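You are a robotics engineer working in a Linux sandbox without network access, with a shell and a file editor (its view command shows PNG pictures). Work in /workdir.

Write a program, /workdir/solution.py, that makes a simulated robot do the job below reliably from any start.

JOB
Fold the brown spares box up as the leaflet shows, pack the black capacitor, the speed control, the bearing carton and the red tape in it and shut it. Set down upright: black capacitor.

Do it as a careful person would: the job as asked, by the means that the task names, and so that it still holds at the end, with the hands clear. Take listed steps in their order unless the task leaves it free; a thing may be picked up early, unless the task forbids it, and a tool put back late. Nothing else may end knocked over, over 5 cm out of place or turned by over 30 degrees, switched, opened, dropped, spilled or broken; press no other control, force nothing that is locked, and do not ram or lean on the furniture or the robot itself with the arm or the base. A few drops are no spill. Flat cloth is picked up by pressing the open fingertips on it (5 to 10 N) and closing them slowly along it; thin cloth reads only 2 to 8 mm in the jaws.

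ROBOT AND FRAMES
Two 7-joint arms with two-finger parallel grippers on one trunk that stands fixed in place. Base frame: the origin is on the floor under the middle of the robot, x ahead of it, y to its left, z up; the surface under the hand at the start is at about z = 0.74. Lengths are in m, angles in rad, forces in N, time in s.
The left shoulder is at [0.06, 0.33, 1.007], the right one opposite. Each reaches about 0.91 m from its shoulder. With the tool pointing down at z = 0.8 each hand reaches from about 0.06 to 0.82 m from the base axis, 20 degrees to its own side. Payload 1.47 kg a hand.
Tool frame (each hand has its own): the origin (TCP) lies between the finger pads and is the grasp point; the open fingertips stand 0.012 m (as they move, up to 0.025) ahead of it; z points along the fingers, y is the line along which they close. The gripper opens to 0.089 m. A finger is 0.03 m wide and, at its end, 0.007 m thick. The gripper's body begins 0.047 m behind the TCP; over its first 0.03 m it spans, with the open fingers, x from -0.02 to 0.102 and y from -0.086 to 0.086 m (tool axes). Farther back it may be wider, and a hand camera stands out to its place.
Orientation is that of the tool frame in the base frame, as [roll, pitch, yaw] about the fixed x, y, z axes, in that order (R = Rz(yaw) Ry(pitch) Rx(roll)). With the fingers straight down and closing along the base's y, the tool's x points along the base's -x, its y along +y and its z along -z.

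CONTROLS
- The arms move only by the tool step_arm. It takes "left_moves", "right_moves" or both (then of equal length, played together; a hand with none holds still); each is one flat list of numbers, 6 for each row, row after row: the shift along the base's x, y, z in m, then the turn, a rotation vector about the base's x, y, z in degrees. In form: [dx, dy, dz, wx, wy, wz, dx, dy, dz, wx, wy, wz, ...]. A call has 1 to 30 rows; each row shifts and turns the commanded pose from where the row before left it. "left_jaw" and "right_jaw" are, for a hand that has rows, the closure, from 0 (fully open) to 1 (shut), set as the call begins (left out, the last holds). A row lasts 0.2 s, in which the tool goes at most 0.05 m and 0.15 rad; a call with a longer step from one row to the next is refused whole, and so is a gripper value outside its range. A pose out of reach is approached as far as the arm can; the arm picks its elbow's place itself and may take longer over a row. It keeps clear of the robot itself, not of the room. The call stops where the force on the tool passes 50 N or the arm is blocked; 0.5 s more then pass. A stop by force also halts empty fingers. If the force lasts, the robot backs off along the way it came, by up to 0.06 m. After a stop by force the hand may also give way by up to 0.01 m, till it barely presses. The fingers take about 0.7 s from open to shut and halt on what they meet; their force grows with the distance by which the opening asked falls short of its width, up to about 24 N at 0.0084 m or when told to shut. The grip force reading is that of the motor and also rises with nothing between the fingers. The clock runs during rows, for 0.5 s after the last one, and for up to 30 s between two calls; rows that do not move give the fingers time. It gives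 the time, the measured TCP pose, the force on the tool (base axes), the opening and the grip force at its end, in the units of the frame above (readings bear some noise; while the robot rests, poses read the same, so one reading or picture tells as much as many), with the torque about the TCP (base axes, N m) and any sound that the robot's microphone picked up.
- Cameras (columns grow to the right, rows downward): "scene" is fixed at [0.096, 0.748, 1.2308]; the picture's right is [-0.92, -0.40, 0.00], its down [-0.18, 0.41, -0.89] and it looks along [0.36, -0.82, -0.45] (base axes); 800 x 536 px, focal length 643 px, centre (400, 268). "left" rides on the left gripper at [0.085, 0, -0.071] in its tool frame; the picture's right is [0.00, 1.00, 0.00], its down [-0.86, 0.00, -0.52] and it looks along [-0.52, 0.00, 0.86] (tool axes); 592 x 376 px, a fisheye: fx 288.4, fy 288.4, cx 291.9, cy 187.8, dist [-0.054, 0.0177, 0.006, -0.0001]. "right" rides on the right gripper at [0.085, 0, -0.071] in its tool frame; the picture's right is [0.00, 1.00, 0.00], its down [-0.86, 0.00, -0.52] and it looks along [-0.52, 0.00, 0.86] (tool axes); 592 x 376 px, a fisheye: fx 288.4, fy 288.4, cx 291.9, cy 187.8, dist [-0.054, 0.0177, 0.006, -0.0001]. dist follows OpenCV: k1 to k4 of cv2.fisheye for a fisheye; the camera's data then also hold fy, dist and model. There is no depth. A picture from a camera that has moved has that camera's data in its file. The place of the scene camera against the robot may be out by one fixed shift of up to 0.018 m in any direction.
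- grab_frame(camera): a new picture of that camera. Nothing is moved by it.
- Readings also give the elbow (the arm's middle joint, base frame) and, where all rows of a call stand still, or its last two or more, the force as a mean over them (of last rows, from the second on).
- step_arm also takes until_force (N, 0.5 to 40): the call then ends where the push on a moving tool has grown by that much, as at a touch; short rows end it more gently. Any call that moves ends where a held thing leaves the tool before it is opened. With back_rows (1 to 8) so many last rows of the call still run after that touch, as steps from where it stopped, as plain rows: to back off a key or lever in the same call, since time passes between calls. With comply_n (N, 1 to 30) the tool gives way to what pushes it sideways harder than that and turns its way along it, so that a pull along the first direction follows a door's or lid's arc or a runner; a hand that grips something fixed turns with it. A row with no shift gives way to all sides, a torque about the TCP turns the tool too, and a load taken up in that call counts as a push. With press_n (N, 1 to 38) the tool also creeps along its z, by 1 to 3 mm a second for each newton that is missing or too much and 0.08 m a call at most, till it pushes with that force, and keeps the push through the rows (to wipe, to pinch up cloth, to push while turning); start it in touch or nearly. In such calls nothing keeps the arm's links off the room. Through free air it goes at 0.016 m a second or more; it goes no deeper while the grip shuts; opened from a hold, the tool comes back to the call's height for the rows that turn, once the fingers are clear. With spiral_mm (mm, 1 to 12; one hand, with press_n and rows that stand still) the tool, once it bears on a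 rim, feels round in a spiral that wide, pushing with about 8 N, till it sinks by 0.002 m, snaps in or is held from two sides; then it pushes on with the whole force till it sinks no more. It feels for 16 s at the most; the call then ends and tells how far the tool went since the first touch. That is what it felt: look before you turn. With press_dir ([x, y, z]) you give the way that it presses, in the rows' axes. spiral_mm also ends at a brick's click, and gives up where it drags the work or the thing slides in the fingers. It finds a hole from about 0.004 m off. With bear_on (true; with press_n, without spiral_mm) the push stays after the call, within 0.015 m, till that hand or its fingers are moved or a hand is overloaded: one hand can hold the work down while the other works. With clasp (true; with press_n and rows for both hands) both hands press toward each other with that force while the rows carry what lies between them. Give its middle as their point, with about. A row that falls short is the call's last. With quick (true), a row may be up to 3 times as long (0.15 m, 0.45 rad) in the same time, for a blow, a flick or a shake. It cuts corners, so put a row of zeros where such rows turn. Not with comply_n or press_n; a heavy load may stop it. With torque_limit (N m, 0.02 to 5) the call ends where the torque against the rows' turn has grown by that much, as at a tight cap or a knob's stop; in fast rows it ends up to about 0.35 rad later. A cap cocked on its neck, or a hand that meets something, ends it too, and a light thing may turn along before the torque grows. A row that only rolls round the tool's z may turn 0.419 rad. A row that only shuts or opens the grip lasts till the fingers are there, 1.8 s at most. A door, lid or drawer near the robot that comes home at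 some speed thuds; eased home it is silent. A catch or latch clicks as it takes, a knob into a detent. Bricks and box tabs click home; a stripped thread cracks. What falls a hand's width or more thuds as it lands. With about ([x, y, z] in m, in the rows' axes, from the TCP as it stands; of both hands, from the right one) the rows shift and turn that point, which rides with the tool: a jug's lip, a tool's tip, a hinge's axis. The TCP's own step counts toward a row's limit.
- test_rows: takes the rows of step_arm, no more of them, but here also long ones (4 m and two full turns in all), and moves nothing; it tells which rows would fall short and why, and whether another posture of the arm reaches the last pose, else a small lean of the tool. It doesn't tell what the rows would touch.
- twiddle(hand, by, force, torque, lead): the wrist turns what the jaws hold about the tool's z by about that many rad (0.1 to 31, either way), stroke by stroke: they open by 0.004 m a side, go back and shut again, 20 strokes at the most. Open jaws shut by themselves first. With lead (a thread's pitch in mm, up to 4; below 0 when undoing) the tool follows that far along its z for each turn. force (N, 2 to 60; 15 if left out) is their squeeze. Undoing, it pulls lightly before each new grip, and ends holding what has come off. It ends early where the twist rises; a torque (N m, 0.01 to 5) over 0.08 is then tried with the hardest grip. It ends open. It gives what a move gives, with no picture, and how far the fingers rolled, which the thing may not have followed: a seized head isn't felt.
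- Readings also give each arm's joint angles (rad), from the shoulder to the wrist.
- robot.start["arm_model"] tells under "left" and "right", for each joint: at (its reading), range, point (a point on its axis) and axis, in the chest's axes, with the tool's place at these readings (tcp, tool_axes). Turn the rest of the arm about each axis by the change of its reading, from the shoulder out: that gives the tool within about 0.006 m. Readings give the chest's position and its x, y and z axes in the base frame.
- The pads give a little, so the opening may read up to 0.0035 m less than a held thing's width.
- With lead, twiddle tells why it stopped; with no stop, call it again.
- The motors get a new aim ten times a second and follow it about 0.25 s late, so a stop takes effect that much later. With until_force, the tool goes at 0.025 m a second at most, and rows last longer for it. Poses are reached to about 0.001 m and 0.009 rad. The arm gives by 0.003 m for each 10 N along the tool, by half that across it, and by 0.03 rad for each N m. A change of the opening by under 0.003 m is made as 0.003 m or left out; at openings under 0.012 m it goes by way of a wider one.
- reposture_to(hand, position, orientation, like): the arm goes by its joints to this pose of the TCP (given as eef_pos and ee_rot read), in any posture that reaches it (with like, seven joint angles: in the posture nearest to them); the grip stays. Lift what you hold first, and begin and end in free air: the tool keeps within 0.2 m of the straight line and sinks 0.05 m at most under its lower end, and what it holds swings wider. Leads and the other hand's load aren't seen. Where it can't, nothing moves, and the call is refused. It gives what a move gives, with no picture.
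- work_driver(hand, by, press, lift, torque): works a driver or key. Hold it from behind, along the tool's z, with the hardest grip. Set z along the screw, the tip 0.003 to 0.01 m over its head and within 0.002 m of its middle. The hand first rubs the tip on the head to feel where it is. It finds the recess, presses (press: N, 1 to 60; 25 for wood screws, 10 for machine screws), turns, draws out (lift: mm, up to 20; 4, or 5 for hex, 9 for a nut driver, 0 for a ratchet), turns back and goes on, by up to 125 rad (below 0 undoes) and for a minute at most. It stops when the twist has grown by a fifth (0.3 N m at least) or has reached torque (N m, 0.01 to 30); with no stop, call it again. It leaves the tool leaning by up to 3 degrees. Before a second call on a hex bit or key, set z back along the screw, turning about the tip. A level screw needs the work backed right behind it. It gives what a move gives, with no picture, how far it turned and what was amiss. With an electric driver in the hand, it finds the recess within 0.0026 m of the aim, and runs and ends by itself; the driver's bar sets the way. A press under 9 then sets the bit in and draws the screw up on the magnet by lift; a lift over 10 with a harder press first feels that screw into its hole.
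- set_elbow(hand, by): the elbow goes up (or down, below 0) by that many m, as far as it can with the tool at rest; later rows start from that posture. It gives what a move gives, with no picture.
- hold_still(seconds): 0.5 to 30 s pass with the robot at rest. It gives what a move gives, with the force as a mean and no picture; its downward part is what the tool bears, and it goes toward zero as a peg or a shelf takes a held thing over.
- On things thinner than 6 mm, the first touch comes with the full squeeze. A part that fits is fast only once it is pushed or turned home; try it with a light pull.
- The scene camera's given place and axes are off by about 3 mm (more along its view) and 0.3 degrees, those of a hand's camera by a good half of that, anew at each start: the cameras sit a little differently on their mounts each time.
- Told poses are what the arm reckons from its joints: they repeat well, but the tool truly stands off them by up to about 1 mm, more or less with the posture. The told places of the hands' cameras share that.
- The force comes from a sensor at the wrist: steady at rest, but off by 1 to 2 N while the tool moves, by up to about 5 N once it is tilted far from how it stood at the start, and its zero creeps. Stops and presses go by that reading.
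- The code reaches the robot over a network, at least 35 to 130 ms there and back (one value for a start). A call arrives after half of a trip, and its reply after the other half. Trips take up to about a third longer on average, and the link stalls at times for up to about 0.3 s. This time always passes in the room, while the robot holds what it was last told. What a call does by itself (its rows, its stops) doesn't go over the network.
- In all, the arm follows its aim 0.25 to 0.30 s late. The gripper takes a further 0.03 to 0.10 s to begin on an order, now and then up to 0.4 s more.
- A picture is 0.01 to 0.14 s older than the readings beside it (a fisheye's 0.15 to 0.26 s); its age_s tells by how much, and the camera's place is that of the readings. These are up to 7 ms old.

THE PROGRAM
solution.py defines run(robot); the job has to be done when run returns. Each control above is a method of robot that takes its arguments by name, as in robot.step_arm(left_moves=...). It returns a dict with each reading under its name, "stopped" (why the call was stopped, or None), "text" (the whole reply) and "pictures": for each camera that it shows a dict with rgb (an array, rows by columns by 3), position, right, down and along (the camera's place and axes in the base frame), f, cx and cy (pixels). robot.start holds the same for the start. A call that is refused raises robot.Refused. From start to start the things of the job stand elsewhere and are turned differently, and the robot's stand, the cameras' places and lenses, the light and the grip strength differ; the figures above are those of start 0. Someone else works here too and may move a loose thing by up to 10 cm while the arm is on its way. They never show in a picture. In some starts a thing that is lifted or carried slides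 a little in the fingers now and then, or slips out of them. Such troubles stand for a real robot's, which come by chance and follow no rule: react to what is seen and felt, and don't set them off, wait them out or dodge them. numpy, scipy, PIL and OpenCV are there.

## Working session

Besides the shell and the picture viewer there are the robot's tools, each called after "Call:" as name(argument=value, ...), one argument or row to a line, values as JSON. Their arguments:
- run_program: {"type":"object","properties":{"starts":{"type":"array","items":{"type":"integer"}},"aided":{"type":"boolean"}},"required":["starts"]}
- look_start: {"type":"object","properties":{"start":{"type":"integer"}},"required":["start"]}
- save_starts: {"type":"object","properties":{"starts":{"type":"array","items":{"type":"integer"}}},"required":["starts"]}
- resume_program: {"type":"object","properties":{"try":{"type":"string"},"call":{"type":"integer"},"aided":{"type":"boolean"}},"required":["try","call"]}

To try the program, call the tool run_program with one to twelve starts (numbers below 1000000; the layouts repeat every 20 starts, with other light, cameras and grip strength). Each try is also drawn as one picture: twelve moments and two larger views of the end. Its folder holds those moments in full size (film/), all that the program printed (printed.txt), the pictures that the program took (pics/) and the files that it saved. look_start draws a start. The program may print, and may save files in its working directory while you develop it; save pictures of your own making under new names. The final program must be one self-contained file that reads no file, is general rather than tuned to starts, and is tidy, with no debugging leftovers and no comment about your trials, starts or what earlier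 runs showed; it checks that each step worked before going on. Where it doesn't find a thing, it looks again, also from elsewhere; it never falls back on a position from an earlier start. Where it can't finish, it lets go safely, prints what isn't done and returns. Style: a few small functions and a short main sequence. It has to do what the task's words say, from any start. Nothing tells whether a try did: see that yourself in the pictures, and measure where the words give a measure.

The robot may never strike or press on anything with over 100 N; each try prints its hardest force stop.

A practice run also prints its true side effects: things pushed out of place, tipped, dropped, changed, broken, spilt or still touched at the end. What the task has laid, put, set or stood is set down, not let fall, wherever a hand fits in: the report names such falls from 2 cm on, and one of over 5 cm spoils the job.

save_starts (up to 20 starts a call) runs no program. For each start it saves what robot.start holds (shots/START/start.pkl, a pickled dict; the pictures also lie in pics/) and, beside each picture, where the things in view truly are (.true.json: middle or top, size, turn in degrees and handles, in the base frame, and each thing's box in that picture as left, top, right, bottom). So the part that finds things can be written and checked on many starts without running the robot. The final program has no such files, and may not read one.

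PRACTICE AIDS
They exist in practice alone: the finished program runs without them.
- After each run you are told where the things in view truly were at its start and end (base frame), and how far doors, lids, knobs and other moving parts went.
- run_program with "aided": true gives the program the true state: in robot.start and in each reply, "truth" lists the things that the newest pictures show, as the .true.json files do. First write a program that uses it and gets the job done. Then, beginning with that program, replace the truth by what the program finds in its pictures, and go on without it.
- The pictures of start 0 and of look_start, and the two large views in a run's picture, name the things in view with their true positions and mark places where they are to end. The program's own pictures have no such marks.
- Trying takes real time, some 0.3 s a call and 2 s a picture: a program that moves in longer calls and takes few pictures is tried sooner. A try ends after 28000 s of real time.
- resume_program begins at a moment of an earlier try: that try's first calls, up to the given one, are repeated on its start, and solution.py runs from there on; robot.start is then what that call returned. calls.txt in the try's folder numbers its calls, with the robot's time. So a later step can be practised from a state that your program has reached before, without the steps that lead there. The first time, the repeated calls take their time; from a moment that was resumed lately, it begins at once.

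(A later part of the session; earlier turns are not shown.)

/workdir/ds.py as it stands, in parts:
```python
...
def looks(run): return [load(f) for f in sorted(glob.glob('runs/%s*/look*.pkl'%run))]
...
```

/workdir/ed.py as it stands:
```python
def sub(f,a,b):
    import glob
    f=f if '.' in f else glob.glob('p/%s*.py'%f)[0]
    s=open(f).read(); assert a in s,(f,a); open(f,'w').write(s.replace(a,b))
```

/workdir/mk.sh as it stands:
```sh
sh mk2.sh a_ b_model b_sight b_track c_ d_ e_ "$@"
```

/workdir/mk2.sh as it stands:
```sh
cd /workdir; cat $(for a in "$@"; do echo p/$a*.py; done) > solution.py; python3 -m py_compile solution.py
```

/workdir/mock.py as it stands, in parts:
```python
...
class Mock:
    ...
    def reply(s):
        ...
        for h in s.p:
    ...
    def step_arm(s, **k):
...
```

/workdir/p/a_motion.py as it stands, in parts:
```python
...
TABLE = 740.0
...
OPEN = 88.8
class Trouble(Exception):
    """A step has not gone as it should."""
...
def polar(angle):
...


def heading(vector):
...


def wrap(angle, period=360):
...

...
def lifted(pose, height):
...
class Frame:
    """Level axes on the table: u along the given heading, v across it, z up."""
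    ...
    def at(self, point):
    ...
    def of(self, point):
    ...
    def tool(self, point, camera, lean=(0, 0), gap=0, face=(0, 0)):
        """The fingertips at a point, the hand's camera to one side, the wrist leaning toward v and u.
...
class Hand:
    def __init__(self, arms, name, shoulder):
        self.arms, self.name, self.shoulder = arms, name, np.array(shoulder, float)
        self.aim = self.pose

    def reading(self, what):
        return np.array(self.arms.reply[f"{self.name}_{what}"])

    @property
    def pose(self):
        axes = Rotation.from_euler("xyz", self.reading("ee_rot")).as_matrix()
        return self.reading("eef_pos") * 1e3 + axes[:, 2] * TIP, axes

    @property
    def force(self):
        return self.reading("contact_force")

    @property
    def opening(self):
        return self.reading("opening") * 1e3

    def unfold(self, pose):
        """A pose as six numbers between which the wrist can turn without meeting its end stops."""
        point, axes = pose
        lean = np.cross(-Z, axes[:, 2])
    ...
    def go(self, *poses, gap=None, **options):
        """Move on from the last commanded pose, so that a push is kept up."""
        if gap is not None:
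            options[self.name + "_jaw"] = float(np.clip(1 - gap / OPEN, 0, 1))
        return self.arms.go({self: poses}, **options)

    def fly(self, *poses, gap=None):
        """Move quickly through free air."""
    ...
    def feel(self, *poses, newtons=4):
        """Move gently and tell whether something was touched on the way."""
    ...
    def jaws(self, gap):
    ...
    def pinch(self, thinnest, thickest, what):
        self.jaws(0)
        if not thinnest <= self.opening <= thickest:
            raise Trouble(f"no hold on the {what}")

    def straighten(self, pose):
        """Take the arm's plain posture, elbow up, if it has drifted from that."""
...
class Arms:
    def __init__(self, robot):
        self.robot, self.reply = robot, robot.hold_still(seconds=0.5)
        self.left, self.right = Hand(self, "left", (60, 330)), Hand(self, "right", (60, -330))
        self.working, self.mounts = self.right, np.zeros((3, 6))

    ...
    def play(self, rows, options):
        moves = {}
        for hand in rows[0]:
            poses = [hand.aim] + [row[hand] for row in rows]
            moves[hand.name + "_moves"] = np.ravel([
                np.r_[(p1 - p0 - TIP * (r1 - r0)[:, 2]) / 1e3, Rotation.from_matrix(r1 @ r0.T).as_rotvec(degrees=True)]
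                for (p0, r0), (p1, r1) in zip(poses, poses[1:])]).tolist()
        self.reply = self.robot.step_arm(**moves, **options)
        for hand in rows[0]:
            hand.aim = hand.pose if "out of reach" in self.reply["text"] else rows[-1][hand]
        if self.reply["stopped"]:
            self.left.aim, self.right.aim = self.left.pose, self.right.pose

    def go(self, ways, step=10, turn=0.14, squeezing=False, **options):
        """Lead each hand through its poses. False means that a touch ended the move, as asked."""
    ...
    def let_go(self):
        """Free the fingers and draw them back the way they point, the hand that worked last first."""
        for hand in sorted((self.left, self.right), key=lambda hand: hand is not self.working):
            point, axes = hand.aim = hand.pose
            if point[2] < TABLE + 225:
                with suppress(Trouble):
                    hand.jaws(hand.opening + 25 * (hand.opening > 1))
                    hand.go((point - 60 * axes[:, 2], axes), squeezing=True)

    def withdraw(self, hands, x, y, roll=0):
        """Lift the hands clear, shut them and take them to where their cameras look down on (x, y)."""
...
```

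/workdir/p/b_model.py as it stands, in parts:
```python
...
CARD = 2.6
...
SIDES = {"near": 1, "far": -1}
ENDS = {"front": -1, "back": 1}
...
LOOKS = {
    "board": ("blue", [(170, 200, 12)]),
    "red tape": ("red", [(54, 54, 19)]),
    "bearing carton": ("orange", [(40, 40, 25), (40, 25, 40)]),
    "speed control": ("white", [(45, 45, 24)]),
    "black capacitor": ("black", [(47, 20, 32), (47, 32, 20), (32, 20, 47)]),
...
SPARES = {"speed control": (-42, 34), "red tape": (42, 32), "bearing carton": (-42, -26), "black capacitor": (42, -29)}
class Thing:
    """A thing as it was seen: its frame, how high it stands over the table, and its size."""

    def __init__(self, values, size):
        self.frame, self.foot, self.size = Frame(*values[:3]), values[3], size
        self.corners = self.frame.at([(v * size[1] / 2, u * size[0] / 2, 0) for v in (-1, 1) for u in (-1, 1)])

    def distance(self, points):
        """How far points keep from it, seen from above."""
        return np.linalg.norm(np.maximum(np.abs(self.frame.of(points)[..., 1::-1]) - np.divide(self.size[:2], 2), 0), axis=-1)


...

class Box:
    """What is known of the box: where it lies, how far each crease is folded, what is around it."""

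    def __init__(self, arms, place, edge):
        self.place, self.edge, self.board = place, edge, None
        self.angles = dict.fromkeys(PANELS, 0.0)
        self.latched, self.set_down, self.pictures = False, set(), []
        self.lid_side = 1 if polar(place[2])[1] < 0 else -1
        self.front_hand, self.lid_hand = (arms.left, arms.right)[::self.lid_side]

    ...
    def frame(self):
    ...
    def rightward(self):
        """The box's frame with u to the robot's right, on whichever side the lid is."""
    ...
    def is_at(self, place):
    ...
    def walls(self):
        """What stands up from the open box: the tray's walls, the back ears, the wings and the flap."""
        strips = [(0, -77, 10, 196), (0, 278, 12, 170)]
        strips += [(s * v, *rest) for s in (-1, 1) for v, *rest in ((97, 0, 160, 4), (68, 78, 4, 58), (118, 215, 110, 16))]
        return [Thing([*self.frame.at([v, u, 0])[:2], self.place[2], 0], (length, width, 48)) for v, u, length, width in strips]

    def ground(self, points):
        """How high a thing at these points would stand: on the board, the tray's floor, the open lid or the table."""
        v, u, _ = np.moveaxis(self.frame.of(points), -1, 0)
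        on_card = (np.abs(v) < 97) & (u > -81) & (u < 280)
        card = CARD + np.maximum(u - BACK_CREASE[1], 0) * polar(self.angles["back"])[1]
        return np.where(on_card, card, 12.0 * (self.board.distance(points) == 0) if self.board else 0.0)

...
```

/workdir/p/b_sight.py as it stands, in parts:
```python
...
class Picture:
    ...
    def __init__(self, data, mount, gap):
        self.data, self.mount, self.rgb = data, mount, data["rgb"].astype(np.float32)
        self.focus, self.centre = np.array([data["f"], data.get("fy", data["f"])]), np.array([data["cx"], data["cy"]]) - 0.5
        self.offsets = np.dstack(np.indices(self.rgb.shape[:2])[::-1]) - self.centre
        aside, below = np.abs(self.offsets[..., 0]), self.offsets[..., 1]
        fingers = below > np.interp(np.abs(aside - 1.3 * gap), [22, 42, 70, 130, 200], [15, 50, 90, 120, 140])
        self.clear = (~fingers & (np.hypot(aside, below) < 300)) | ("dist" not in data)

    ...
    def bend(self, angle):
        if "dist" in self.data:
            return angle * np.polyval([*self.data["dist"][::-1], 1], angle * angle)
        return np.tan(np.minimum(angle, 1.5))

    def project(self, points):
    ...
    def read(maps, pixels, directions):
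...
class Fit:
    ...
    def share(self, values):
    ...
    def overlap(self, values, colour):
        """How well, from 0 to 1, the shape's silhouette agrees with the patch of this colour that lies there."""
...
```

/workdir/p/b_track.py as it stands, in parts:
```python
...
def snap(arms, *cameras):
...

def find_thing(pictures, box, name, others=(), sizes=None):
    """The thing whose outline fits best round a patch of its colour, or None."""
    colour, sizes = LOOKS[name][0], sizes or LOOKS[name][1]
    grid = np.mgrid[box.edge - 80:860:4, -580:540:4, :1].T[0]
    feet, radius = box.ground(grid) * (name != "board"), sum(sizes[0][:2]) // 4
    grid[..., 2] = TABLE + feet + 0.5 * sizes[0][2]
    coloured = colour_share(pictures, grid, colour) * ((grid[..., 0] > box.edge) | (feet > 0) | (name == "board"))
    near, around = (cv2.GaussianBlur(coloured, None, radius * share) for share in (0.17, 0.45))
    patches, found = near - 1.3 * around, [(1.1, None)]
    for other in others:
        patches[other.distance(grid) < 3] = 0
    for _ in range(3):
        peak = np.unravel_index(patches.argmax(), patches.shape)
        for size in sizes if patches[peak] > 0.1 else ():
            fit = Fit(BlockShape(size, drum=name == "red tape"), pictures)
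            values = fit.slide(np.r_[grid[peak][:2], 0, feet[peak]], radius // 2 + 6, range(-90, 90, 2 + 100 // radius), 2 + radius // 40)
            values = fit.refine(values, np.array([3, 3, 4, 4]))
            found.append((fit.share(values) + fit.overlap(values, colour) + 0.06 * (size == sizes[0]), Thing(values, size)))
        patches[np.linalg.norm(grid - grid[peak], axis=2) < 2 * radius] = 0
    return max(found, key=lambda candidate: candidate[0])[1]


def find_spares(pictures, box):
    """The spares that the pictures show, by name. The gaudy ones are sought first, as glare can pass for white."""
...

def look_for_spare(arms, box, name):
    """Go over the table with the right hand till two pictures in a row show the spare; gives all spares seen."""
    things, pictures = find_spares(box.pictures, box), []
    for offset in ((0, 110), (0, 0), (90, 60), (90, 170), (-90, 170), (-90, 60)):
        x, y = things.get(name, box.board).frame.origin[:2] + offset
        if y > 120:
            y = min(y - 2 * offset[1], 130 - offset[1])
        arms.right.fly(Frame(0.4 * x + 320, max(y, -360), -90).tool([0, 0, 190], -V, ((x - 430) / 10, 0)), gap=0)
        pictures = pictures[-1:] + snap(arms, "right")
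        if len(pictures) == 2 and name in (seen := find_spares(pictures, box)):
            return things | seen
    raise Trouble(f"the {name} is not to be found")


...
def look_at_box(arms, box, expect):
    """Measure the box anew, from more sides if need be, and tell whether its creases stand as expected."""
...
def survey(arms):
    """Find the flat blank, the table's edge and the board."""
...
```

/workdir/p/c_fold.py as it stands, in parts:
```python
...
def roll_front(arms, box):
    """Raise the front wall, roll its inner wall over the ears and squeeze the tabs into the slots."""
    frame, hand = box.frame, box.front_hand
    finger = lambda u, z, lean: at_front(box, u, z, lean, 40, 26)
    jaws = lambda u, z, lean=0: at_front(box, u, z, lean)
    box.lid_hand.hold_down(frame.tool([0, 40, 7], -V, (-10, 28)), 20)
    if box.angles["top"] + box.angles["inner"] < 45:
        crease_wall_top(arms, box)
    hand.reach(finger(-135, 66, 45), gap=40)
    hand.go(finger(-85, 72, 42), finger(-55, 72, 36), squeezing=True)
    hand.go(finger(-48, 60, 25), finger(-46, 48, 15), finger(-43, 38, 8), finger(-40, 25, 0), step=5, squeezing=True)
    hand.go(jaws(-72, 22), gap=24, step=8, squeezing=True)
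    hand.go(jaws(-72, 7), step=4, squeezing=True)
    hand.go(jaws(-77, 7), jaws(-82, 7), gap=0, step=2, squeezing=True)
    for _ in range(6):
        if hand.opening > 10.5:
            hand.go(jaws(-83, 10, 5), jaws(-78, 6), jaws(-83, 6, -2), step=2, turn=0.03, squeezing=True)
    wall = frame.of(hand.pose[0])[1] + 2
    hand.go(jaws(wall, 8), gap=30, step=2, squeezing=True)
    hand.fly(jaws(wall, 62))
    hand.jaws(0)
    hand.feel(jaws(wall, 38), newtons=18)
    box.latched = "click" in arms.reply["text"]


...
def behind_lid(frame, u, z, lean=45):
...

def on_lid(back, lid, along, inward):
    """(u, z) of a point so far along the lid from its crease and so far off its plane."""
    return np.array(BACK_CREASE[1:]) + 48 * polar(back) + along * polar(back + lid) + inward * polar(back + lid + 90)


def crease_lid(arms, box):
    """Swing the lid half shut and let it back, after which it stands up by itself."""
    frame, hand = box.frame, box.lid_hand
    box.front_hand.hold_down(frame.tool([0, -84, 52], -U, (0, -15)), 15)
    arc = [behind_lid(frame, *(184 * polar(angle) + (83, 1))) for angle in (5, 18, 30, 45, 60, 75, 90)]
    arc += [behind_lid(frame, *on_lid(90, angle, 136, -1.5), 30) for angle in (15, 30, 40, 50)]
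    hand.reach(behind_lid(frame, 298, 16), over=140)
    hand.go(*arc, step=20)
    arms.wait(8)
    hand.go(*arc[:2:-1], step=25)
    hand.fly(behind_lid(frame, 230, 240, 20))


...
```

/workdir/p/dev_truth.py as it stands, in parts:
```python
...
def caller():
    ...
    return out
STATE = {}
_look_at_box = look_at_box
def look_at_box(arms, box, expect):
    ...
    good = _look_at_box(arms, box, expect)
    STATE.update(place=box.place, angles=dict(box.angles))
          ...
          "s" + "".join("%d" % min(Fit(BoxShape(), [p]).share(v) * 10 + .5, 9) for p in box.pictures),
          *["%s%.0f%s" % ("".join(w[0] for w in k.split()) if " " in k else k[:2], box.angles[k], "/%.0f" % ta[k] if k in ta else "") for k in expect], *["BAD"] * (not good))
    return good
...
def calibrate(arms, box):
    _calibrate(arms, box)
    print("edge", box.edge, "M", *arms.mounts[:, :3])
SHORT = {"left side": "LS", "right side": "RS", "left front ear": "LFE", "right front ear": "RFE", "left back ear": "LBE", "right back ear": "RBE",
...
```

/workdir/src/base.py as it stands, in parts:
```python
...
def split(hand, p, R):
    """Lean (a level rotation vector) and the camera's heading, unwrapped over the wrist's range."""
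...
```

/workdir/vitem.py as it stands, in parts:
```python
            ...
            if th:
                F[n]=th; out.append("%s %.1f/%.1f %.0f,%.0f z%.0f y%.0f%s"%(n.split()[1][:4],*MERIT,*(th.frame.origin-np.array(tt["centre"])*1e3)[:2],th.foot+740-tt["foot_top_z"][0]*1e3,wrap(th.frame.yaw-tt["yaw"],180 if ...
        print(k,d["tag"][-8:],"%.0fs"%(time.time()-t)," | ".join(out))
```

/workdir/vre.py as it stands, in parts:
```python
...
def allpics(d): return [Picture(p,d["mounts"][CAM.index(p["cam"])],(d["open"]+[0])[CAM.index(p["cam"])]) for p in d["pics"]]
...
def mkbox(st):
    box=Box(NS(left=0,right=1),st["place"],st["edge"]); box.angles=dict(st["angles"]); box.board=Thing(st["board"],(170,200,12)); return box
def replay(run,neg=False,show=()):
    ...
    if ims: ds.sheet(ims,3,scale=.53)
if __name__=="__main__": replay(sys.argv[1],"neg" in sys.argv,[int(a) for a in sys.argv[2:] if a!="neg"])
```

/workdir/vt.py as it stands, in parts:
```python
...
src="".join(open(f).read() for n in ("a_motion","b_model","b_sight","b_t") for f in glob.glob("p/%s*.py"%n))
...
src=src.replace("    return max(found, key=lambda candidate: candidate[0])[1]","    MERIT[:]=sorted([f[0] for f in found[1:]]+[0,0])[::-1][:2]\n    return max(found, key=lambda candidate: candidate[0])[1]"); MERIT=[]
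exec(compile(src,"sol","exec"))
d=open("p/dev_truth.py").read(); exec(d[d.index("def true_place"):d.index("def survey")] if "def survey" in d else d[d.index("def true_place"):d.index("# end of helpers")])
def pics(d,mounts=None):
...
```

```bash
cd /workdir && cat > p/d_pack.py <<'EOF'


# ---------------------------------------------------------------- packing

def choose_grip(hand, thing, obstacles):
    """The heading for the hand's camera that leaves the fingers most room and is easy on the wrist."""
    way = thing.frame.origin[:2] - hand.shoulder
    easiest, slack = (np.interp(np.linalg.norm(way), [620, 720], span) for span in ([35, 0], [30, 5]))

    def merit(yaw):
        width, turn = thing.width(yaw), abs(wrap(yaw - heading(way) - easiest))
        fingers = [(s * (width / 2 + v), u, 0) for s in (-1, 1) for v in (4, 13, 22) for u in (-25, -5, 15)]
        room = np.min([other.distance(Frame(*thing.frame.origin[:2], yaw).at(fingers)) for other in obstacles], axis=0)
        return np.minimum(room, 10).sum() / 3 - turn / slack - 99 * (turn > 92) - width / 3

    return max(thing.frame.yaw + np.arange(0, 360, 15 if thing.name == "red tape" else 90), key=merit)


def gripping(point, yaw, tilt, width):
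    """The pose in which the fingers, leaning back by the tilt, hold a spare whose foot is at the point."""
    return Frame(*point[:2], yaw).tool([0, 3 - tilt / 10, point[2] - TABLE + 3 + abs(15 * polar(tilt)[1])], U, (0, -tilt), width)


def carry(arms, box, thing, yaw, tilt, goal, clear):
    """Pick a spare up, carry it with its foot so far clear of the table and set it down at the goal."""
    hand, width = arms.right, thing.width(yaw)
    grip, place = gripping(thing.frame.at(thing.foot * Z), yaw, tilt, width), gripping(*goal, width)
    hand.fly(lifted(grip, 120), lifted(grip, 65), gap=width + 22)
    close = find_thing(snap(arms, "right"), box, thing.name, sizes=[thing.size])
    if not close or np.linalg.norm(close.frame.origin - thing.frame.origin) > 7:
        raise Trouble(f"the {thing.name} is no longer where it was")
    hand.go(lifted(grip, 42), step=15)
    hand.feel(grip, newtons=6)
    if hand.pose[0][2] > grip[0][2] + 8:
        raise Trouble(f"no room for the fingers beside the {thing.name}")
    hand.pinch(width - 4.5, width + 3, thing.name)
    above = lifted(place, clear + TABLE - goal[0][2])
    hand.go(lifted(grip, clear - thing.foot), above, lifted(place, 22), step=28)
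    hand.feel(lifted(place, -9), newtons=3)
    if hand.opening < width - 8:
        raise Trouble(f"the {thing.name} has slipped out")
    hand.jaws(width + 14)
    hand.fly(above)


def roll_over(arms, box, thing, yaw, tilt):
    """Lay a toppled spare on the middle of the board or, if it lies there, give it a quarter turn."""
    spot = box.board.frame.at(12 * Z)
    across = heading(spot[:2] - arms.right.shoulder) - 85
    askew = wrap(thing.frame.yaw + 90 - across, 180)
    if abs(askew) < 15 and np.linalg.norm(thing.frame.origin - spot) < 40:
        carry(arms, box, thing, across + askew, 46, (spot, across, -29), 45)
    else:
        carry(arms, box, thing, yaw, tilt, (spot, across + 120 + wrap(yaw - askew - across - 120, 180), tilt), box.clear)


def pack(arms, box, name):
    """Take a spare from wherever it is to its place in the tray; a toppled capacitor is stood up first."""
    spot = box.frame.at([*SPARES[name], CARD])
    tilt = np.clip((np.linalg.norm(spot[:2] - arms.right.shoulder) - 672) / 3.5, 8, 27)
    box.set_down.discard(name)
    arms.withdraw([arms.left], 480, box.place[1] + 130)
    others = look_for_spare(arms, box, name)
    thing = others.pop(name)
    yaw = choose_grip(arms.right, thing, [*others.values(), *box.walls])
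    if name == "black capacitor" and not (thing.standing and thing.lettered):
        roll_over(arms, box, thing, yaw, tilt)
    else:
        carry(arms, box, thing, yaw, tilt, (spot, box.rightward.yaw + 180, tilt), box.clear)
        box.set_down.add(name)


def packed(box):
    """The spares that have been set down in the tray and are seen on its floor, the capacitor upright."""
    return {name for name, thing in find_spares([picture for picture in box.pictures if picture.in_hand], box).items()
            if name in box.set_down and thing.foot < 16 and (np.abs(box.frame.of(thing.frame.origin)) < (85, 65, 1)).all()
            and (thing.standing or name != "black capacitor")}
EOF
python3 - <<'EOF'
from ed import sub
sub('b_model','''    """A thing as it was seen: its frame, how high it stands over the table, and its size."""

    def __init__(self, values, size):
        self.frame, self.foot, self.size = Frame(*values[:3]), values[3], size
''','''    """A thing as it was seen: its frame, how high it stands, its size and whether print shows on top."""

    def __init__(self, name, values, size, lettered=False):
        self.name, self.frame, self.foot, self.size, self.lettered = name, Frame(*values[:3]), values[3], size, lettered
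''')
sub('b_model','''    def distance(self''','''    @property
    def standing(self):
        return self.size == LOOKS[self.name][1][0]

    def width(self, yaw):
        """How wide it is across this heading."""
        return self.size[int(abs(wrap(yaw - self.frame.yaw, 180)) < 45)]

    def distance(self''')
sub('b_model','Thing([*self','Thing("wall", [*self')
sub('b_model','''    def ground(self''','''    @property
    def clear(self):
        """The height at which a spare passes over the walls, and over the flap if that lies in the way."""
        return max(on_lid(self.angles["back"], self.angles["lid"], 153, 42)[1] * (self.lid_side > 0), 50) + 18

    def ground(self''')
s=open('p/c_fold.py').read()
a=s.index('def on_lid'); b=s.index('def crease_lid')
sub('b_model','class Box:',s[a:b]+'class Box:')
open('p/c_fold.py','w').write(s[:a]+s[b:])
sub('b_sight','''        self.data, self.mount, self.rgb = data, mount, data["rgb"].astype(np.float32)
''','''        self.data, self.mount, self.rgb, self.in_hand = data, mount, data["rgb"].astype(np.float32), "dist" in data
''')
sub('b_sight','("dist" not in data)','(not self.in_hand)')
sub('b_sight','if "dist" in self.data:','if self.in_hand:')
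sub('b_track','''def find_thing(''','''def shows_print(pictures, values, size):
    """Whether a block's top has light and dark marks on it."""
    top = Frame(*values[:3]).at(np.mgrid[-0.33:0.33:9j, -0.33:0.33:21j, 1:2].T[0] * (size[1], size[0], values[3] + size[2]))
    shades = [np.log(picture.read(picture.rgb[None, ..., 1], picture.project(top), 0) + 8) for picture in pictures
              if picture.read(picture.clear[None], picture.project(top), 0).all()]
    return bool(shades) and np.median([np.ptp(np.percentile(shade, (40, 92))) for shade in shades]) > 0.25


def find_thing(''')
sub('b_track','''            found.append((fit.share(values) + fit.overlap(values, colour) + 0.06 * (size == sizes[0]), Thing(values, size)))
''','''            thing = Thing(name, values, size, shows_print(pictures, values, size))
            found.append((fit.share(values) + fit.overlap(values, colour) + 0.06 * thing.standing * (1 + thing.lettered), thing))
''')
sub('vre.py','Thing(st','Thing("board",st')
sub('a_','''        self.working, self.mounts = self.right, np.zeros((3, 6))''','''        self.working, self.mounts, self.clicks = self.right, np.zeros((3, 6)), 0''')
sub('a_','''        self.reply = self.robot.step_arm(**moves, **options)
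''','''        self.reply = self.robot.step_arm(**moves, **options)
        self.clicks += self.reply["text"].count("click")
''')
sub('a_','''        """Free the fingers and draw them back the way they point, the hand that worked last first."""
        for hand in sorted((self.left, self.right), key=lambda hand: hand is not self.working):
            point, axes = hand.aim = hand.pose
            if point[2] < TABLE + 225:
                with suppress(Trouble):
                    hand.jaws(hand.opening + 25 * (hand.opening > 1))
                    hand.go((point - 60 * axes[:, 2], axes), squeezing=True)
''','''        """Set down what is held, free the fingers and draw them back, the hand that worked last first."""
        for hand in sorted((self.left, self.right), key=lambda hand: hand is not self.working):
            hand.aim = hand.pose
            with suppress(Trouble):
                if hand.loaded and hand.opening > 12:
                    hand.feel(lifted(hand.aim, TABLE - hand.aim[0][2]), newtons=3)
            with suppress(Trouble):
                if hand.aim[0][2] < TABLE + 225:
                    hand.jaws(hand.opening + 25 * (hand.opening > 1))
                    hand.go((hand.aim[0] - 60 * hand.aim[1][:, 2], hand.aim[1]), squeezing=True)
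''')
sub('a_','''        self.aim = self.pose

    def reading''','''        self.aim, self.loaded = self.pose, False

    def reading''')
sub('a_','''            options[self.name + "_jaw"] = float(np.clip(1 - gap / OPEN, 0, 1))
''','''            options[self.name + "_jaw"], self.loaded = float(np.clip(1 - gap / OPEN, 0, 1)), False
''')
sub('a_','''            raise Trouble(f"no hold on the {what}")
''','''            raise Trouble(f"no hold on the {what}")
        self.loaded = True
''')
sub('c_','''    box.latched = "click" in arms.reply["text"]
''','')
sub('b_model','self.latched, self.set_down, self.pictures = False, set(), []','self.set_down, self.pictures = set(), []')
sub('c_','behind_lid(frame, 298, 16)','behind_lid(frame, 298, 14)')
sub('c_','for angle in (5, 18, 30','for angle in (4.3, 18, 30')
EOF
cat > p/e_main.py <<'EOF'


# ---------------------------------------------------------------- the job

def perform(arms, box, step, *arguments, first=None, expect={}, done=lambda: True, tries=4):
    """Do a step, look whether the creases now stand within the expected angles, and else try again."""
    for _ in range(tries):
        if first:
            first(arms, box)
        try:
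            step(arms, box, *arguments)
        except Trouble as trouble:
            print(f"{step.__name__}: {trouble}")
            arms.let_go()
        if look_at_box(arms, box, expect) and done():
            return
    raise Trouble(f"could not {step.__name__.replace('_', ' ')}")


def bring_to_edge(arms, box):
    at_edge = lambda: box.overhang > 0.5 * box.wanted_overhang + 7
    if not at_edge():
        perform(arms, box, push_to_edge, done=at_edge, tries=10)


def prop_lid(arms, box):
    if box.angles["back"] < 7:
        perform(arms, box, raise_back, 42, expect={"back": (7, 22)})


def lower_lid(arms, box):
    if box.angles["back"] + box.angles["lid"] < 130:
        wings = {side + " wing": (45, 130) for side in SIDES}
        perform(arms, box, tuck_wings, expect={"back": (72, 96), "lid": (48, 84)} | wings)


def fold_box(arms, box):
    perform(arms, box, crease_far_side, first=bring_to_edge, expect={"far": (9, 30)})
    perform(arms, box, fold_near_side, first=bring_to_edge, expect={"near": (68, 100)})
    perform(arms, box, move_to_work_place, done=lambda: box.is_at(box.work_place))
    perform(arms, box, fold_far_side, expect={"far": (68, 100)})
    for end in ENDS:
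        for side in SIDES:
            perform(arms, box, fold_ear, SIDES[side], ENDS[end], expect={f"{side} {end} ear": (78, 112)})
    perform(arms, box, crease_front, expect={"front": (25, 55)}, tries=8)
    perform(arms, box, roll_front, expect={"front": (80, 100), "top": (60, 110), "inner": (70, 120)}, done=lambda: arms.clicks > 1)
    if box.lid_side < 0:
        perform(arms, box, move_to_middle, done=lambda: box.is_at(box.middle_place))
    perform(arms, box, raise_back, 88, expect={"back": (24, 42)})
    for side in SIDES:
        perform(arms, box, fold_wing, SIDES[side], expect={side + " wing": (18, 58)})
    perform(arms, box, fold_flap, expect={"back": (-10, 20), "flap": (84, 114)})
    prop_lid(arms, box)


def pack_box(arms, box):
    for name in [*SPARES] * 2:
        if name not in packed(box):
            perform(arms, box, pack, name, expect={"back": (-5, 25)}, done=lambda: name in packed(box), tries=14)
    if len(packed(box)) < len(SPARES):
        raise Trouble("not all the spares are in the box")


def shut_box(arms, box):
    perform(arms, box, crease_lid, first=prop_lid, expect={"back": (32, 65), "lid": (10, 42)})
    if box.lid_side > 0:
        perform(arms, box, move_to_middle, done=lambda: box.is_at(box.middle_place))
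    perform(arms, box, press_lid_shut, first=lower_lid, expect={"back": (82, 98), "lid": (84, 98)},
            done=lambda: box.angles["back"] + box.angles["lid"] > 177)


def run(robot):
    arms, stages = Arms(robot), {"folded": fold_box, "packed": pack_box, "shut": shut_box}
    try:
        box = survey(arms)
        for name in list(stages):
            stages[name](arms, box)
            del stages[name]
    except (Trouble, robot.Refused) as trouble:
        print(f"Stopped: {trouble}. The box is not {' or '.join(stages)}.")
        arms.let_go()
EOF
cat > vsp.py <<'EOF'
exec(open("vre.py").read().split("if __name__")[0])
_sp=shows_print; src2=src[src.index("def shows_print"):src.index("def find_thing")].replace("shows_print","print_value").replace("> 0.25",""); exec(src2)
for run in sys.argv[1:]:
    L=ds.looks(run); T={}
    for k,d in enumerate(L):
        T.update(d["truth"])
        if not d["tag"].startswith("pack"): continue
        P=allpics(d)[:2]
        if "look_for" in d["tag"]:
            if "look_for" not in L[k-1]["tag"]: continue
            P+=allpics(L[k-1])
        box=mkbox(d["state"]); out=[]; F={}
        if d["tag"]!="pack" and "look_for" not in d["tag"]: continue
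        for n in list(LOOKS)[1:]:
            th=find_thing(P,box,n,F.values()); tt=T.get(n)
            if th:
                F[n]=th; e=th.frame.origin-np.array(tt["centre"])*1e3
                out.append("%s %.1f/%.1f %.0f"%(n.split()[1][:4],*MERIT,np.hypot(*e[:2]))+("" if th.standing else " LYING")+(" y%.0f p%.2f"%(wrap(th.frame.yaw-tt["yaw"],180),print_value(P,[*th.frame.origin[:2],th.frame.yaw,th.foot],th.size)) if "cap" in n else ""))
        print(k,d["tag"][-5:]," | ".join(out))
EOF
python3 vsp.py 054
```

```text
23 spare tape 1.7/0.0 1 | cart 1.9/1.4 0 | cont 1.9/1.1 0 | capa 1.6/1.3 2 y-2 p0.75
25 pack tape 1.6/0.9 3 | cart 1.7/1.3 2 | cont 1.7/0.7 1 | capa 1.6/1.1 1 y0 p1.07
27 spare tape 1.7/0.0 1 | cart 1.9/1.1 0 | capa 1.6/1.3 1 y1 p1.01
29 pack tape 1.6/0.0 1 | cart 1.7/1.3 2 | cont 1.7/0.7 1 | capa 1.6/1.2 1 y-0 p1.04
31 spare tape 1.6/0.0 2 | cart 1.9/1.4 0 | cont 1.2/0.8 5 | capa 1.7/1.4 0 y-1 p1.06
33 pack tape 1.6/0.0 1 | cart 1.8/1.4 1 | cont 1.7/0.7 1 | capa 1.6/1.2 1 y-5 p1.01
35 spare tape 1.6/0.0 1 | cart 1.1/1.0 4 | capa 1.6/1.2 1 y1 p1.07
37 pack tape 1.6/0.0 1 | cart 1.8/1.4 1 | cont 1.7/0.7 1 | capa 1.4/0.9 1 y-1 p0.86
```

```bash
cd /workdir && python3 - <<'EOF'
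from ed import sub
sub('b_track','> 0.25','> 0.35')
sub('vsp.py','> 0.25','> 0.35')
sub('dev_truth','''*["BAD"] * (not good))''','''*["BAD"] * (not good), file=LOOKS_TXT, flush=True)
    if not good: print("%d BAD" % arms.reply["clock"], caller(), [round(box.angles[k]) for k in expect])''')
sub('dev_truth','STATE = {}','STATE = {}\nLOOKS_TXT = open("looks.txt", "w")')
sub('dev_truth','*arms.mounts[:, :3])','*arms.mounts[:, :3], file=LOOKS_TXT)')
EOF
sh mk.sh dev_truth
```

```text
(no output)
```

Call:
run_program(
  starts=[35,38,4,14],
  aided=true,
)

```text
start 35: the program ran to its end; ended at 286 s after 139 calls; force stops 0; side effects: spares box left side is still touched; spares box left front ear is still touched; picture: runs/055_start35/film.png
truly, at the start (base frame, m): brown spares box middle [0.467, 0.227, 0.741], turned -16.0 degrees; black capacitor middle [0.458, -0.218, 0.768], turned -157.0 degrees; brown spares box inside top [0.467, 0.229, 0.743], turned -16.0 degrees; speed control middle [0.411, -0.344, 0.77], turned -168.0 degrees; bearing carton middle [0.49, -0.317, 0.764], turned -154.0 degrees; red tape middle [0.379, -0.247, 0.761], turned -162.0 degrees; brown spares box wall top middle [0.431, 0.099, 0.741], turned to -0.0 degrees (shut 90.0, open 0.0); brown spares box front wall middle [0.438, 0.125, 0.741], turned to -0.0 degrees (shut 90.0, open 0.0); brown spares box inner wall middle [0.423, 0.073, 0.741], turned to -0.0 degrees (shut 90.0, open 0.0); brown spares box right front ear middle [0.554, 0.091, 0.741], turned to -0.0 degrees (shut 90.0, open 0.0); brown spares box left front ear middle [0.321, 0.156, 0.741], turned to -0.0 degrees (shut 90.0, open 0.0); brown spares box right side middle [0.583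, 0.195, 0.741], turned to 0.0 degrees (shut 90.0, open 0.0); brown spares box left side middle [0.35, 0.26, 0.741], turned to 0.0 degrees (shut 90.0, open 0.0); spares board middle [0.435, -0.283, 0.746], turned -162.0 degrees; brown spares box back wall middle [0.495, 0.329, 0.741], turned to -0.0 degrees (shut 90.0, open 0.0); brown spares box right back ear middle [0.611, 0.296, 0.741], turned to 0.0 degrees (shut 90.0, open 0.0)
truly, at the end (base frame, m): brown spares box middle [0.441, -0.026, 0.884], turned -160.0 degrees; black capacitor middle [0.403, -0.222, 0.768], turned -163.0 degrees; brown spares box inside top [0.441, -0.028, 0.885], turned -160.0 degrees; speed control middle [0.411, -0.344, 0.77], turned -168.0 degrees; bearing carton middle [0.49, -0.317, 0.764], turned -154.0 degrees; red tape middle [0.362, -0.254, 0.761], turned -158.0 degrees; brown spares box left front ear middle [0.462, 0.046, 0.984], turned to 103.8 degrees (shut 90.0, open 0.0); brown spares box left side middle [0.519, -0.001, 0.966], turned to 41.5 degrees (shut 90.0, open 0.0); brown spares box front wall middle [0.392, 0.065, 0.904], turned to 0.9 degrees (shut 90.0, open 0.0); brown spares box wall top middle [0.379, 0.089, 0.91], turned to -0.0 degrees (shut 90.0, open 0.0); brown spares box inner wall middle [0.366, 0.112, 0.915], turned to -0.0 degrees (shut 90.0, open 0.0); brown spares box left back ear middle [0.571, -0.091, 0.946], turned to -5.9 degrees (shut 90.0, open 0.0); brown spares box back wall middle [0.491, -0.117, 0.864], turned to -1.1 degrees (shut 90.0, open 0.0); brown spares box right front ear middle [0.305, 0.029, 0.863], turned to -0.6 degrees (shut 90.0, open 0.0); brown spares box right side middle [0.355, -0.064, 0.843], turned to 82.4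 degrees (shut 90.0, open 0.0); brown spares box right back ear middle [0.404, -0.155, 0.823], turned to -0.4 degrees (shut 90.0, open 0.0)
truly, parts that move: brown spares box wall top turns from 90 (shut) to 0 (open) degrees: -0 at the start, -0 to -0 on the way, -0 at the end; brown spares box front wall turns from 90 (shut) to 0 (open) degrees: -0 at the start, -0 to 0.9 on the way, 0.9 at the end; brown spares box inner wall turns from 90 (shut) to 0 (open) degrees: -0 at the start, -0 to -0 on the way, -0 at the end; brown spares box right front ear turns from 90 (shut) to 0 (open) degrees: -0 at the start, -11.6 to 0.2 on the way, -0.6 at the end; brown spares box left front ear turns from 90 (shut) to 0 (open) degrees: -0 at the start, -18.2 to 172 on the way, 103.8 at the end; brown spares box right side turns from 90 (shut) to 0 (open) degrees: 0 at the start, -0.1 to 140.1 on the way, 82.4 at the end; brown spares box left side turns from 90 (shut) to 0 (open) degrees: 0 at the start, 0 to 142.6 on the way, 41.5 at the end; brown spares box back wall turns from 90 (shut) to 0 (open) degrees: -0 at the start, -4.5 to 14.5 on the way, -1.1 at the end
Stopped: the box is not to be found. The box is not folded or packed or shut.

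start 38: the program ran to its end; ended at 230 s after 148 calls; force stops 0; side effects: none; picture: runs/055_start38/film.png
truly, at the start (base frame, m): brown spares box middle [0.608, 0.299, 0.741], turned 142.0 degrees; black capacitor middle [0.64, -0.281, 0.768], turned 102.0 degrees; brown spares box inside top [0.607, 0.298, 0.743], turned 142.0 degrees; speed control middle [0.526, -0.21, 0.77], turned 91.0 degrees; bearing carton middle [0.535, -0.293, 0.764], turned 105.0 degrees; red tape middle [0.627, -0.198, 0.761], turned 97.0 degrees; spares board middle [0.58, -0.246, 0.746], turned 97.0 degrees; brown spares box lid flap middle [0.423, 0.06, 0.741], turned to 0.0 degrees (shut 90.0, open 0.0); brown spares box right lid wing middle [0.393, 0.202, 0.741], turned to 0.0 degrees (shut 90.0, open 0.0); brown spares box lid middle [0.482, 0.136, 0.741], turned to -0.0 degrees (shut 90.0, open 0.0); brown spares box left lid wing middle [0.567, 0.066, 0.741], turned to 0.0 degrees (shut 90.0, open 0.0); brown spares box right back ear middle [0.449, 0.29, 0.741], turned to 0.0 degrees (shut 90.0, open 0.0); brown spares box back wall middle [0.544, 0.216, 0.741], turned to -0.0 degrees (shut 90.0, open 0.0); brown spares box left back ear middle [0.639, 0.143, 0.741], turned to 0.0 degrees (shut 90.0, open 0.0); brown spares box right side middle [0.513, 0.373, 0.741], turned to 0.0 degrees (shut 90.0, open 0.0); brown spares box left side middle [0.704, 0.226, 0.741], turned to 0.0 degrees (shut 90.0, open 0.0)
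truly, at the end (base frame, m): brown spares box middle [0.481, 0.329, 0.742], turned 167.0 degrees; black capacitor middle [0.64, -0.281, 0.768], turned 102.0 degrees; brown spares box inside top [0.481, 0.328, 0.743], turned 167.0 degrees; speed control middle [0.526, -0.21, 0.77], turned 91.0 degrees; bearing carton middle [0.535, -0.293, 0.764], turned 105.0 degrees; red tape middle [0.627, -0.198, 0.761], turned 97.0 degrees; brown spares box wall top middle [0.511, 0.459, 0.742], turned to -0.1 degrees (shut 90.0, open 0.0); brown spares box inner wall middle [0.517, 0.485, 0.742], turned to 0.1 degrees (shut 90.0, open 0.0); brown spares box front wall middle [0.505, 0.432, 0.742], turned to 0.0 degrees (shut 90.0, open 0.0); brown spares box lid flap middle [0.413, 0.035, 0.742], turned to -0.0 degrees (shut 90.0, open 0.0); brown spares box left lid wing middle [0.541, 0.1, 0.742], turned to 0.0 degrees (shut 90.0, open 0.0); brown spares box right front ear middle [0.388, 0.461, 0.742], turned to 0.0 degrees (shut 90.0, open 0.0); brown spares box lid middle [0.434, 0.128, 0.742], turned to 0.0 degrees (shut 90.0, open 0.0); brown spares box left front ear middle [0.623, 0.407, 0.742], turned to 0.2 degrees (shut 90.0, open 0.0); brown spares box right side middle [0.363, 0.357, 0.742], turned to -0.0 degrees (shut 90.0, open 0.0); brown spares box left back ear middle [0.575, 0.2, 0.742], turned to 0.3 degrees (shut 90.0, open 0.0)
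truly, parts that move: brown spares box lid flap turns from 90 (shut) to 0 (open) degrees: 0 at the start, 0 to 0 on the way, -0 at the end; brown spares box right lid wing turns from 90 (shut) to 0 (open) degrees: 0 at the start, 0 to 0 on the way, -0 at the end; brown spares box lid turns from 90 (shut) to 0 (open) degrees: -0 at the start, -0 to -0 on the way, 0 at the end; brown spares box left lid wing turns from 90 (shut) to 0 (open) degrees: 0 at the start, 0 to 0 on the way, 0 at the end; brown spares box right back ear turns from 90 (shut) to 0 (open) degrees: 0 at the start, 0 to 0 on the way, 0 at the end; brown spares box back wall turns from 90 (shut) to 0 (open) degrees: -0 at the start, -0 to -0 on the way, -0 at the end; brown spares box left back ear turns from 90 (shut) to 0 (open) degrees: 0 at the start, 0 to 0.3 on the way, 0.3 at the end; brown spares box right side turns from 90 (shut) to 0 (open) degrees: 0 at the start, 0 to 0 on the way, -0 at the end
crease_far_side: a pose is out of reach
132 BAD crease_far_side [0]
crease_far_side: a pose is out of reach
164 BAD crease_far_side [0]
crease_far_side: a pose is out of reach
196 BAD crease_far_side [0]
crease_far_side: a pose is out of reach
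229 BAD crease_far_side [0]
Stopped: could not crease far side. The box is not folded or packed or shut.

start 4: the program ran to its end; ended at 1116 s after 597 calls; force stops 0; side effects: none; picture: runs/055_start4/film.png
truly, at the start (base frame, m): brown spares box middle [0.637, 0.304, 0.741], turned -10.0 degrees; black capacitor middle [0.605, -0.087, 0.768], turned -112.0 degrees; brown spares box inside top [0.638, 0.306, 0.743], turned -10.0 degrees; speed control middle [0.661, -0.209, 0.77], turned -123.0 degrees; bearing carton middle [0.699, -0.134, 0.764], turned -109.0 degrees; red tape middle [0.57, -0.163, 0.761], turned -117.0 degrees; brown spares box left front ear middle [0.5, 0.219, 0.741], turned to -0.0 degrees (shut 90.0, open 0.0); brown spares box left side middle [0.519, 0.325, 0.741], turned to 0.0 degrees (shut 90.0, open 0.0); brown spares box left back ear middle [0.537, 0.428, 0.741], turned to 0.0 degrees (shut 90.0, open 0.0); brown spares box front wall middle [0.619, 0.2, 0.741], turned to -0.0 degrees (shut 90.0, open 0.0); brown spares box wall top middle [0.614, 0.173, 0.741], turned to -0.0 degrees (shut 90.0, open 0.0); brown spares box inner wall middle [0.61, 0.146, 0.741], turned to -0.0 degrees (shut 90.0, open 0.0); spares board middle [0.635, -0.149, 0.746], turned -117.0 degrees; brown spares box back wall middle [0.656, 0.408, 0.741], turned to -0.0 degrees (shut 90.0, open 0.0); brown spares box left lid wing middle [0.565, 0.529, 0.741], turned to 0.0 degrees (shut 90.0, open 0.0); brown spares box right front ear middle [0.737, 0.177, 0.741], turned to -0.0 degrees (shut 90.0, open 0.0)
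truly, at the end (base frame, m): brown spares box middle [0.539, 0.162, 0.741], turned 18.0 degrees; brown spares box inside top [0.539, 0.164, 0.743], turned 18.0 degrees; brown spares box wall top middle [0.563, 0.088, 0.79], turned to 86.7 degrees (shut 90.0, open 0.0); brown spares box back wall middle [0.515, 0.24, 0.766], turned to 90.6 degrees (shut 90.0, open 0.0); brown spares box front wall middle [0.564, 0.084, 0.766], turned to 89.4 degrees (shut 90.0, open 0.0); brown spares box lid middle [0.538, 0.167, 0.786], turned to 92.1 degrees (shut 90.0, open 0.0); brown spares box inner wall middle [0.562, 0.091, 0.766], turned to 92.5 degrees (shut 90.0, open 0.0); brown spares box right lid wing middle [0.627, 0.193, 0.767], turned to 87.8 degrees (shut 90.0, open 0.0); brown spares box right side middle [0.632, 0.192, 0.766], turned to 89.6 degrees (shut 90.0, open 0.0); brown spares box right front ear middle [0.627, 0.108, 0.766], turned to 89.6 degrees (shut 90.0, open 0.0); brown spares box left lid wing middle [0.45, 0.137, 0.767], turned to 87.8 degrees (shut 90.0, open 0.0); brown spares box left side middle [0.447, 0.133, 0.766], turned to 89.6 degrees (shut 90.0, open 0.0); spares board middle [0.635, -0.149, 0.746], turned -117.0 degrees
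truly, parts that move: brown spares box left front ear turns from 90 (shut) to 0 (open) degrees: -0 at the start, -10.1 to 172 on the way, 89.6 at the end; brown spares box left side turns from 90 (shut) to 0 (open) degrees: 0 at the start, 0 to 139.4 on the way, 89.6 at the end; brown spares box left back ear turns from 90 (shut) to 0 (open) degrees: 0 at the start, -10.1 to 172 on the way, 92.2 at the end; brown spares box front wall turns from 90 (shut) to 0 (open) degrees: -0 at the start, -0 to 90.7 on the way, 89.4 at the end; brown spares box wall top turns from 90 (shut) to 0 (open) degrees: -0 at the start, -0 to 98.8 on the way, 86.7 at the end; brown spares box inner wall turns from 90 (shut) to 0 (open) degrees: -0 at the start, -0 to 107.2 on the way, 92.5 at the end; brown spares box back wall turns from 90 (shut) to 0 (open) degrees: -0 at the start, -0.3 to 90.6 on the way, 90.6 at the end; brown spares box left lid wing turns from 90 (shut) to 0 (open) degrees: 0 at the start, 0 to 97.7 on the way, 87.8 at the end
pack: the black capacitor is no longer where it was
pack: the black capacitor is no longer where it was
pack: the black capacitor is no longer where it was
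pack: the black capacitor is no longer where it was
pack: the black capacitor is no longer where it was

start 14: the program ran to its end; ended at 884 s after 452 calls; force stops 0; side effects: none; picture: runs/055_start14/film.png
truly, at the start (base frame, m): brown spares box middle [0.367, 0.205, 0.741], turned 174.0 degrees; black capacitor middle [0.504, -0.224, 0.768], turned -159.0 degrees; brown spares box inside top [0.367, 0.203, 0.743], turned 174.0 degrees; speed control middle [0.452, -0.348, 0.77], turned -170.0 degrees; bearing carton middle [0.533, -0.325, 0.764], turned -156.0 degrees; red tape middle [0.424, -0.25, 0.761], turned -164.0 degrees; spares board middle [0.479, -0.288, 0.746], turned -164.0 degrees; brown spares box left back ear middle [0.476, 0.088, 0.741], turned to 0.0 degrees (shut 90.0, open 0.0); brown spares box left side middle [0.487, 0.193, 0.741], turned to 0.0 degrees (shut 90.0, open 0.0); brown spares box back wall middle [0.357, 0.1, 0.741], turned to -0.0 degrees (shut 90.0, open 0.0); brown spares box left lid wing middle [0.456, -0.014, 0.741], turned to 0.0 degrees (shut 90.0, open 0.0); brown spares box lid middle [0.347, 0.0, 0.741], turned to 0.0 degrees (shut 90.0, open 0.0); brown spares box left front ear middle [0.498, 0.3, 0.741], turned to -0.0 degrees (shut 90.0, open 0.0); brown spares box lid flap middle [0.337, -0.096, 0.741], turned to 0.0 degrees (shut 90.0, open 0.0); brown spares box front wall middle [0.377, 0.31, 0.741], turned to -0.0 degrees (shut 90.0, open 0.0); box leaflet middle [0.726, 0.054, 0.873], turned -89.0 degrees
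truly, at the end (base frame, m): brown spares box middle [0.461, 0.152, 0.741], turned -164.0 degrees; brown spares box inside top [0.461, 0.151, 0.743], turned -164.0 degrees; brown spares box wall top middle [0.439, 0.228, 0.79], turned to 87.3 degrees (shut 90.0, open 0.0); brown spares box front wall middle [0.438, 0.231, 0.766], turned to 89.4 degrees (shut 90.0, open 0.0); brown spares box inner wall middle [0.44, 0.224, 0.766], turned to 91.8 degrees (shut 90.0, open 0.0); brown spares box lid flap middle [0.442, 0.217, 0.763], turned to 99.4 degrees (shut 90.0, open 0.0); brown spares box back wall middle [0.483, 0.074, 0.766], turned to 90.6 degrees (shut 90.0, open 0.0); brown spares box lid middle [0.462, 0.148, 0.786], turned to 92.1 degrees (shut 90.0, open 0.0); brown spares box left lid wing middle [0.55, 0.175, 0.767], turned to 87.8 degrees (shut 90.0, open 0.0); brown spares box left side middle [0.553, 0.179, 0.766], turned to 89.7 degrees (shut 90.0, open 0.0); brown spares box right lid wing middle [0.372, 0.125, 0.767], turned to 87.8 degrees (shut 90.0, open 0.0); brown spares box right side middle [0.368, 0.126, 0.766], turned to 89.6 degrees (shut 90.0, open 0.0); box leaflet middle [0.746, 0.048, 0.873], turned -93.0 degrees; spares board middle [0.479, -0.288, 0.746], turned -164.0 degrees
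truly, parts that move: brown spares box left back ear turns from 90 (shut) to 0 (open) degrees: 0 at the start, -11 to 172 on the way, 95.2 at the end; brown spares box left side turns from 90 (shut) to 0 (open) degrees: 0 at the start, -0.1 to 139.8 on the way, 89.7 at the end; brown spares box back wall turns from 90 (shut) to 0 (open) degrees: -0 at the start, -0.3 to 90.6 on the way, 90.6 at the end; brown spares box left lid wing turns from 90 (shut) to 0 (open) degrees: 0 at the start, -0.5 to 96.5 on the way, 87.8 at the end; brown spares box lid turns from 90 (shut) to 0 (open) degrees: 0 at the start, -1.1 to 92.1 on the way, 92.1 at the end; brown spares box left front ear turns from 90 (shut) to 0 (open) degrees: -0 at the start, -11 to 172 on the way, 89.6 at the end; brown spares box lid flap turns from 90 (shut) to 0 (open) degrees: 0 at the start, -0.1 to 172 on the way, 99.4 at the end; brown spares box front wall turns from 90 (shut) to 0 (open) degrees: -0 at the start, -0 to 90.5 on the way, 89.4 at the end
```

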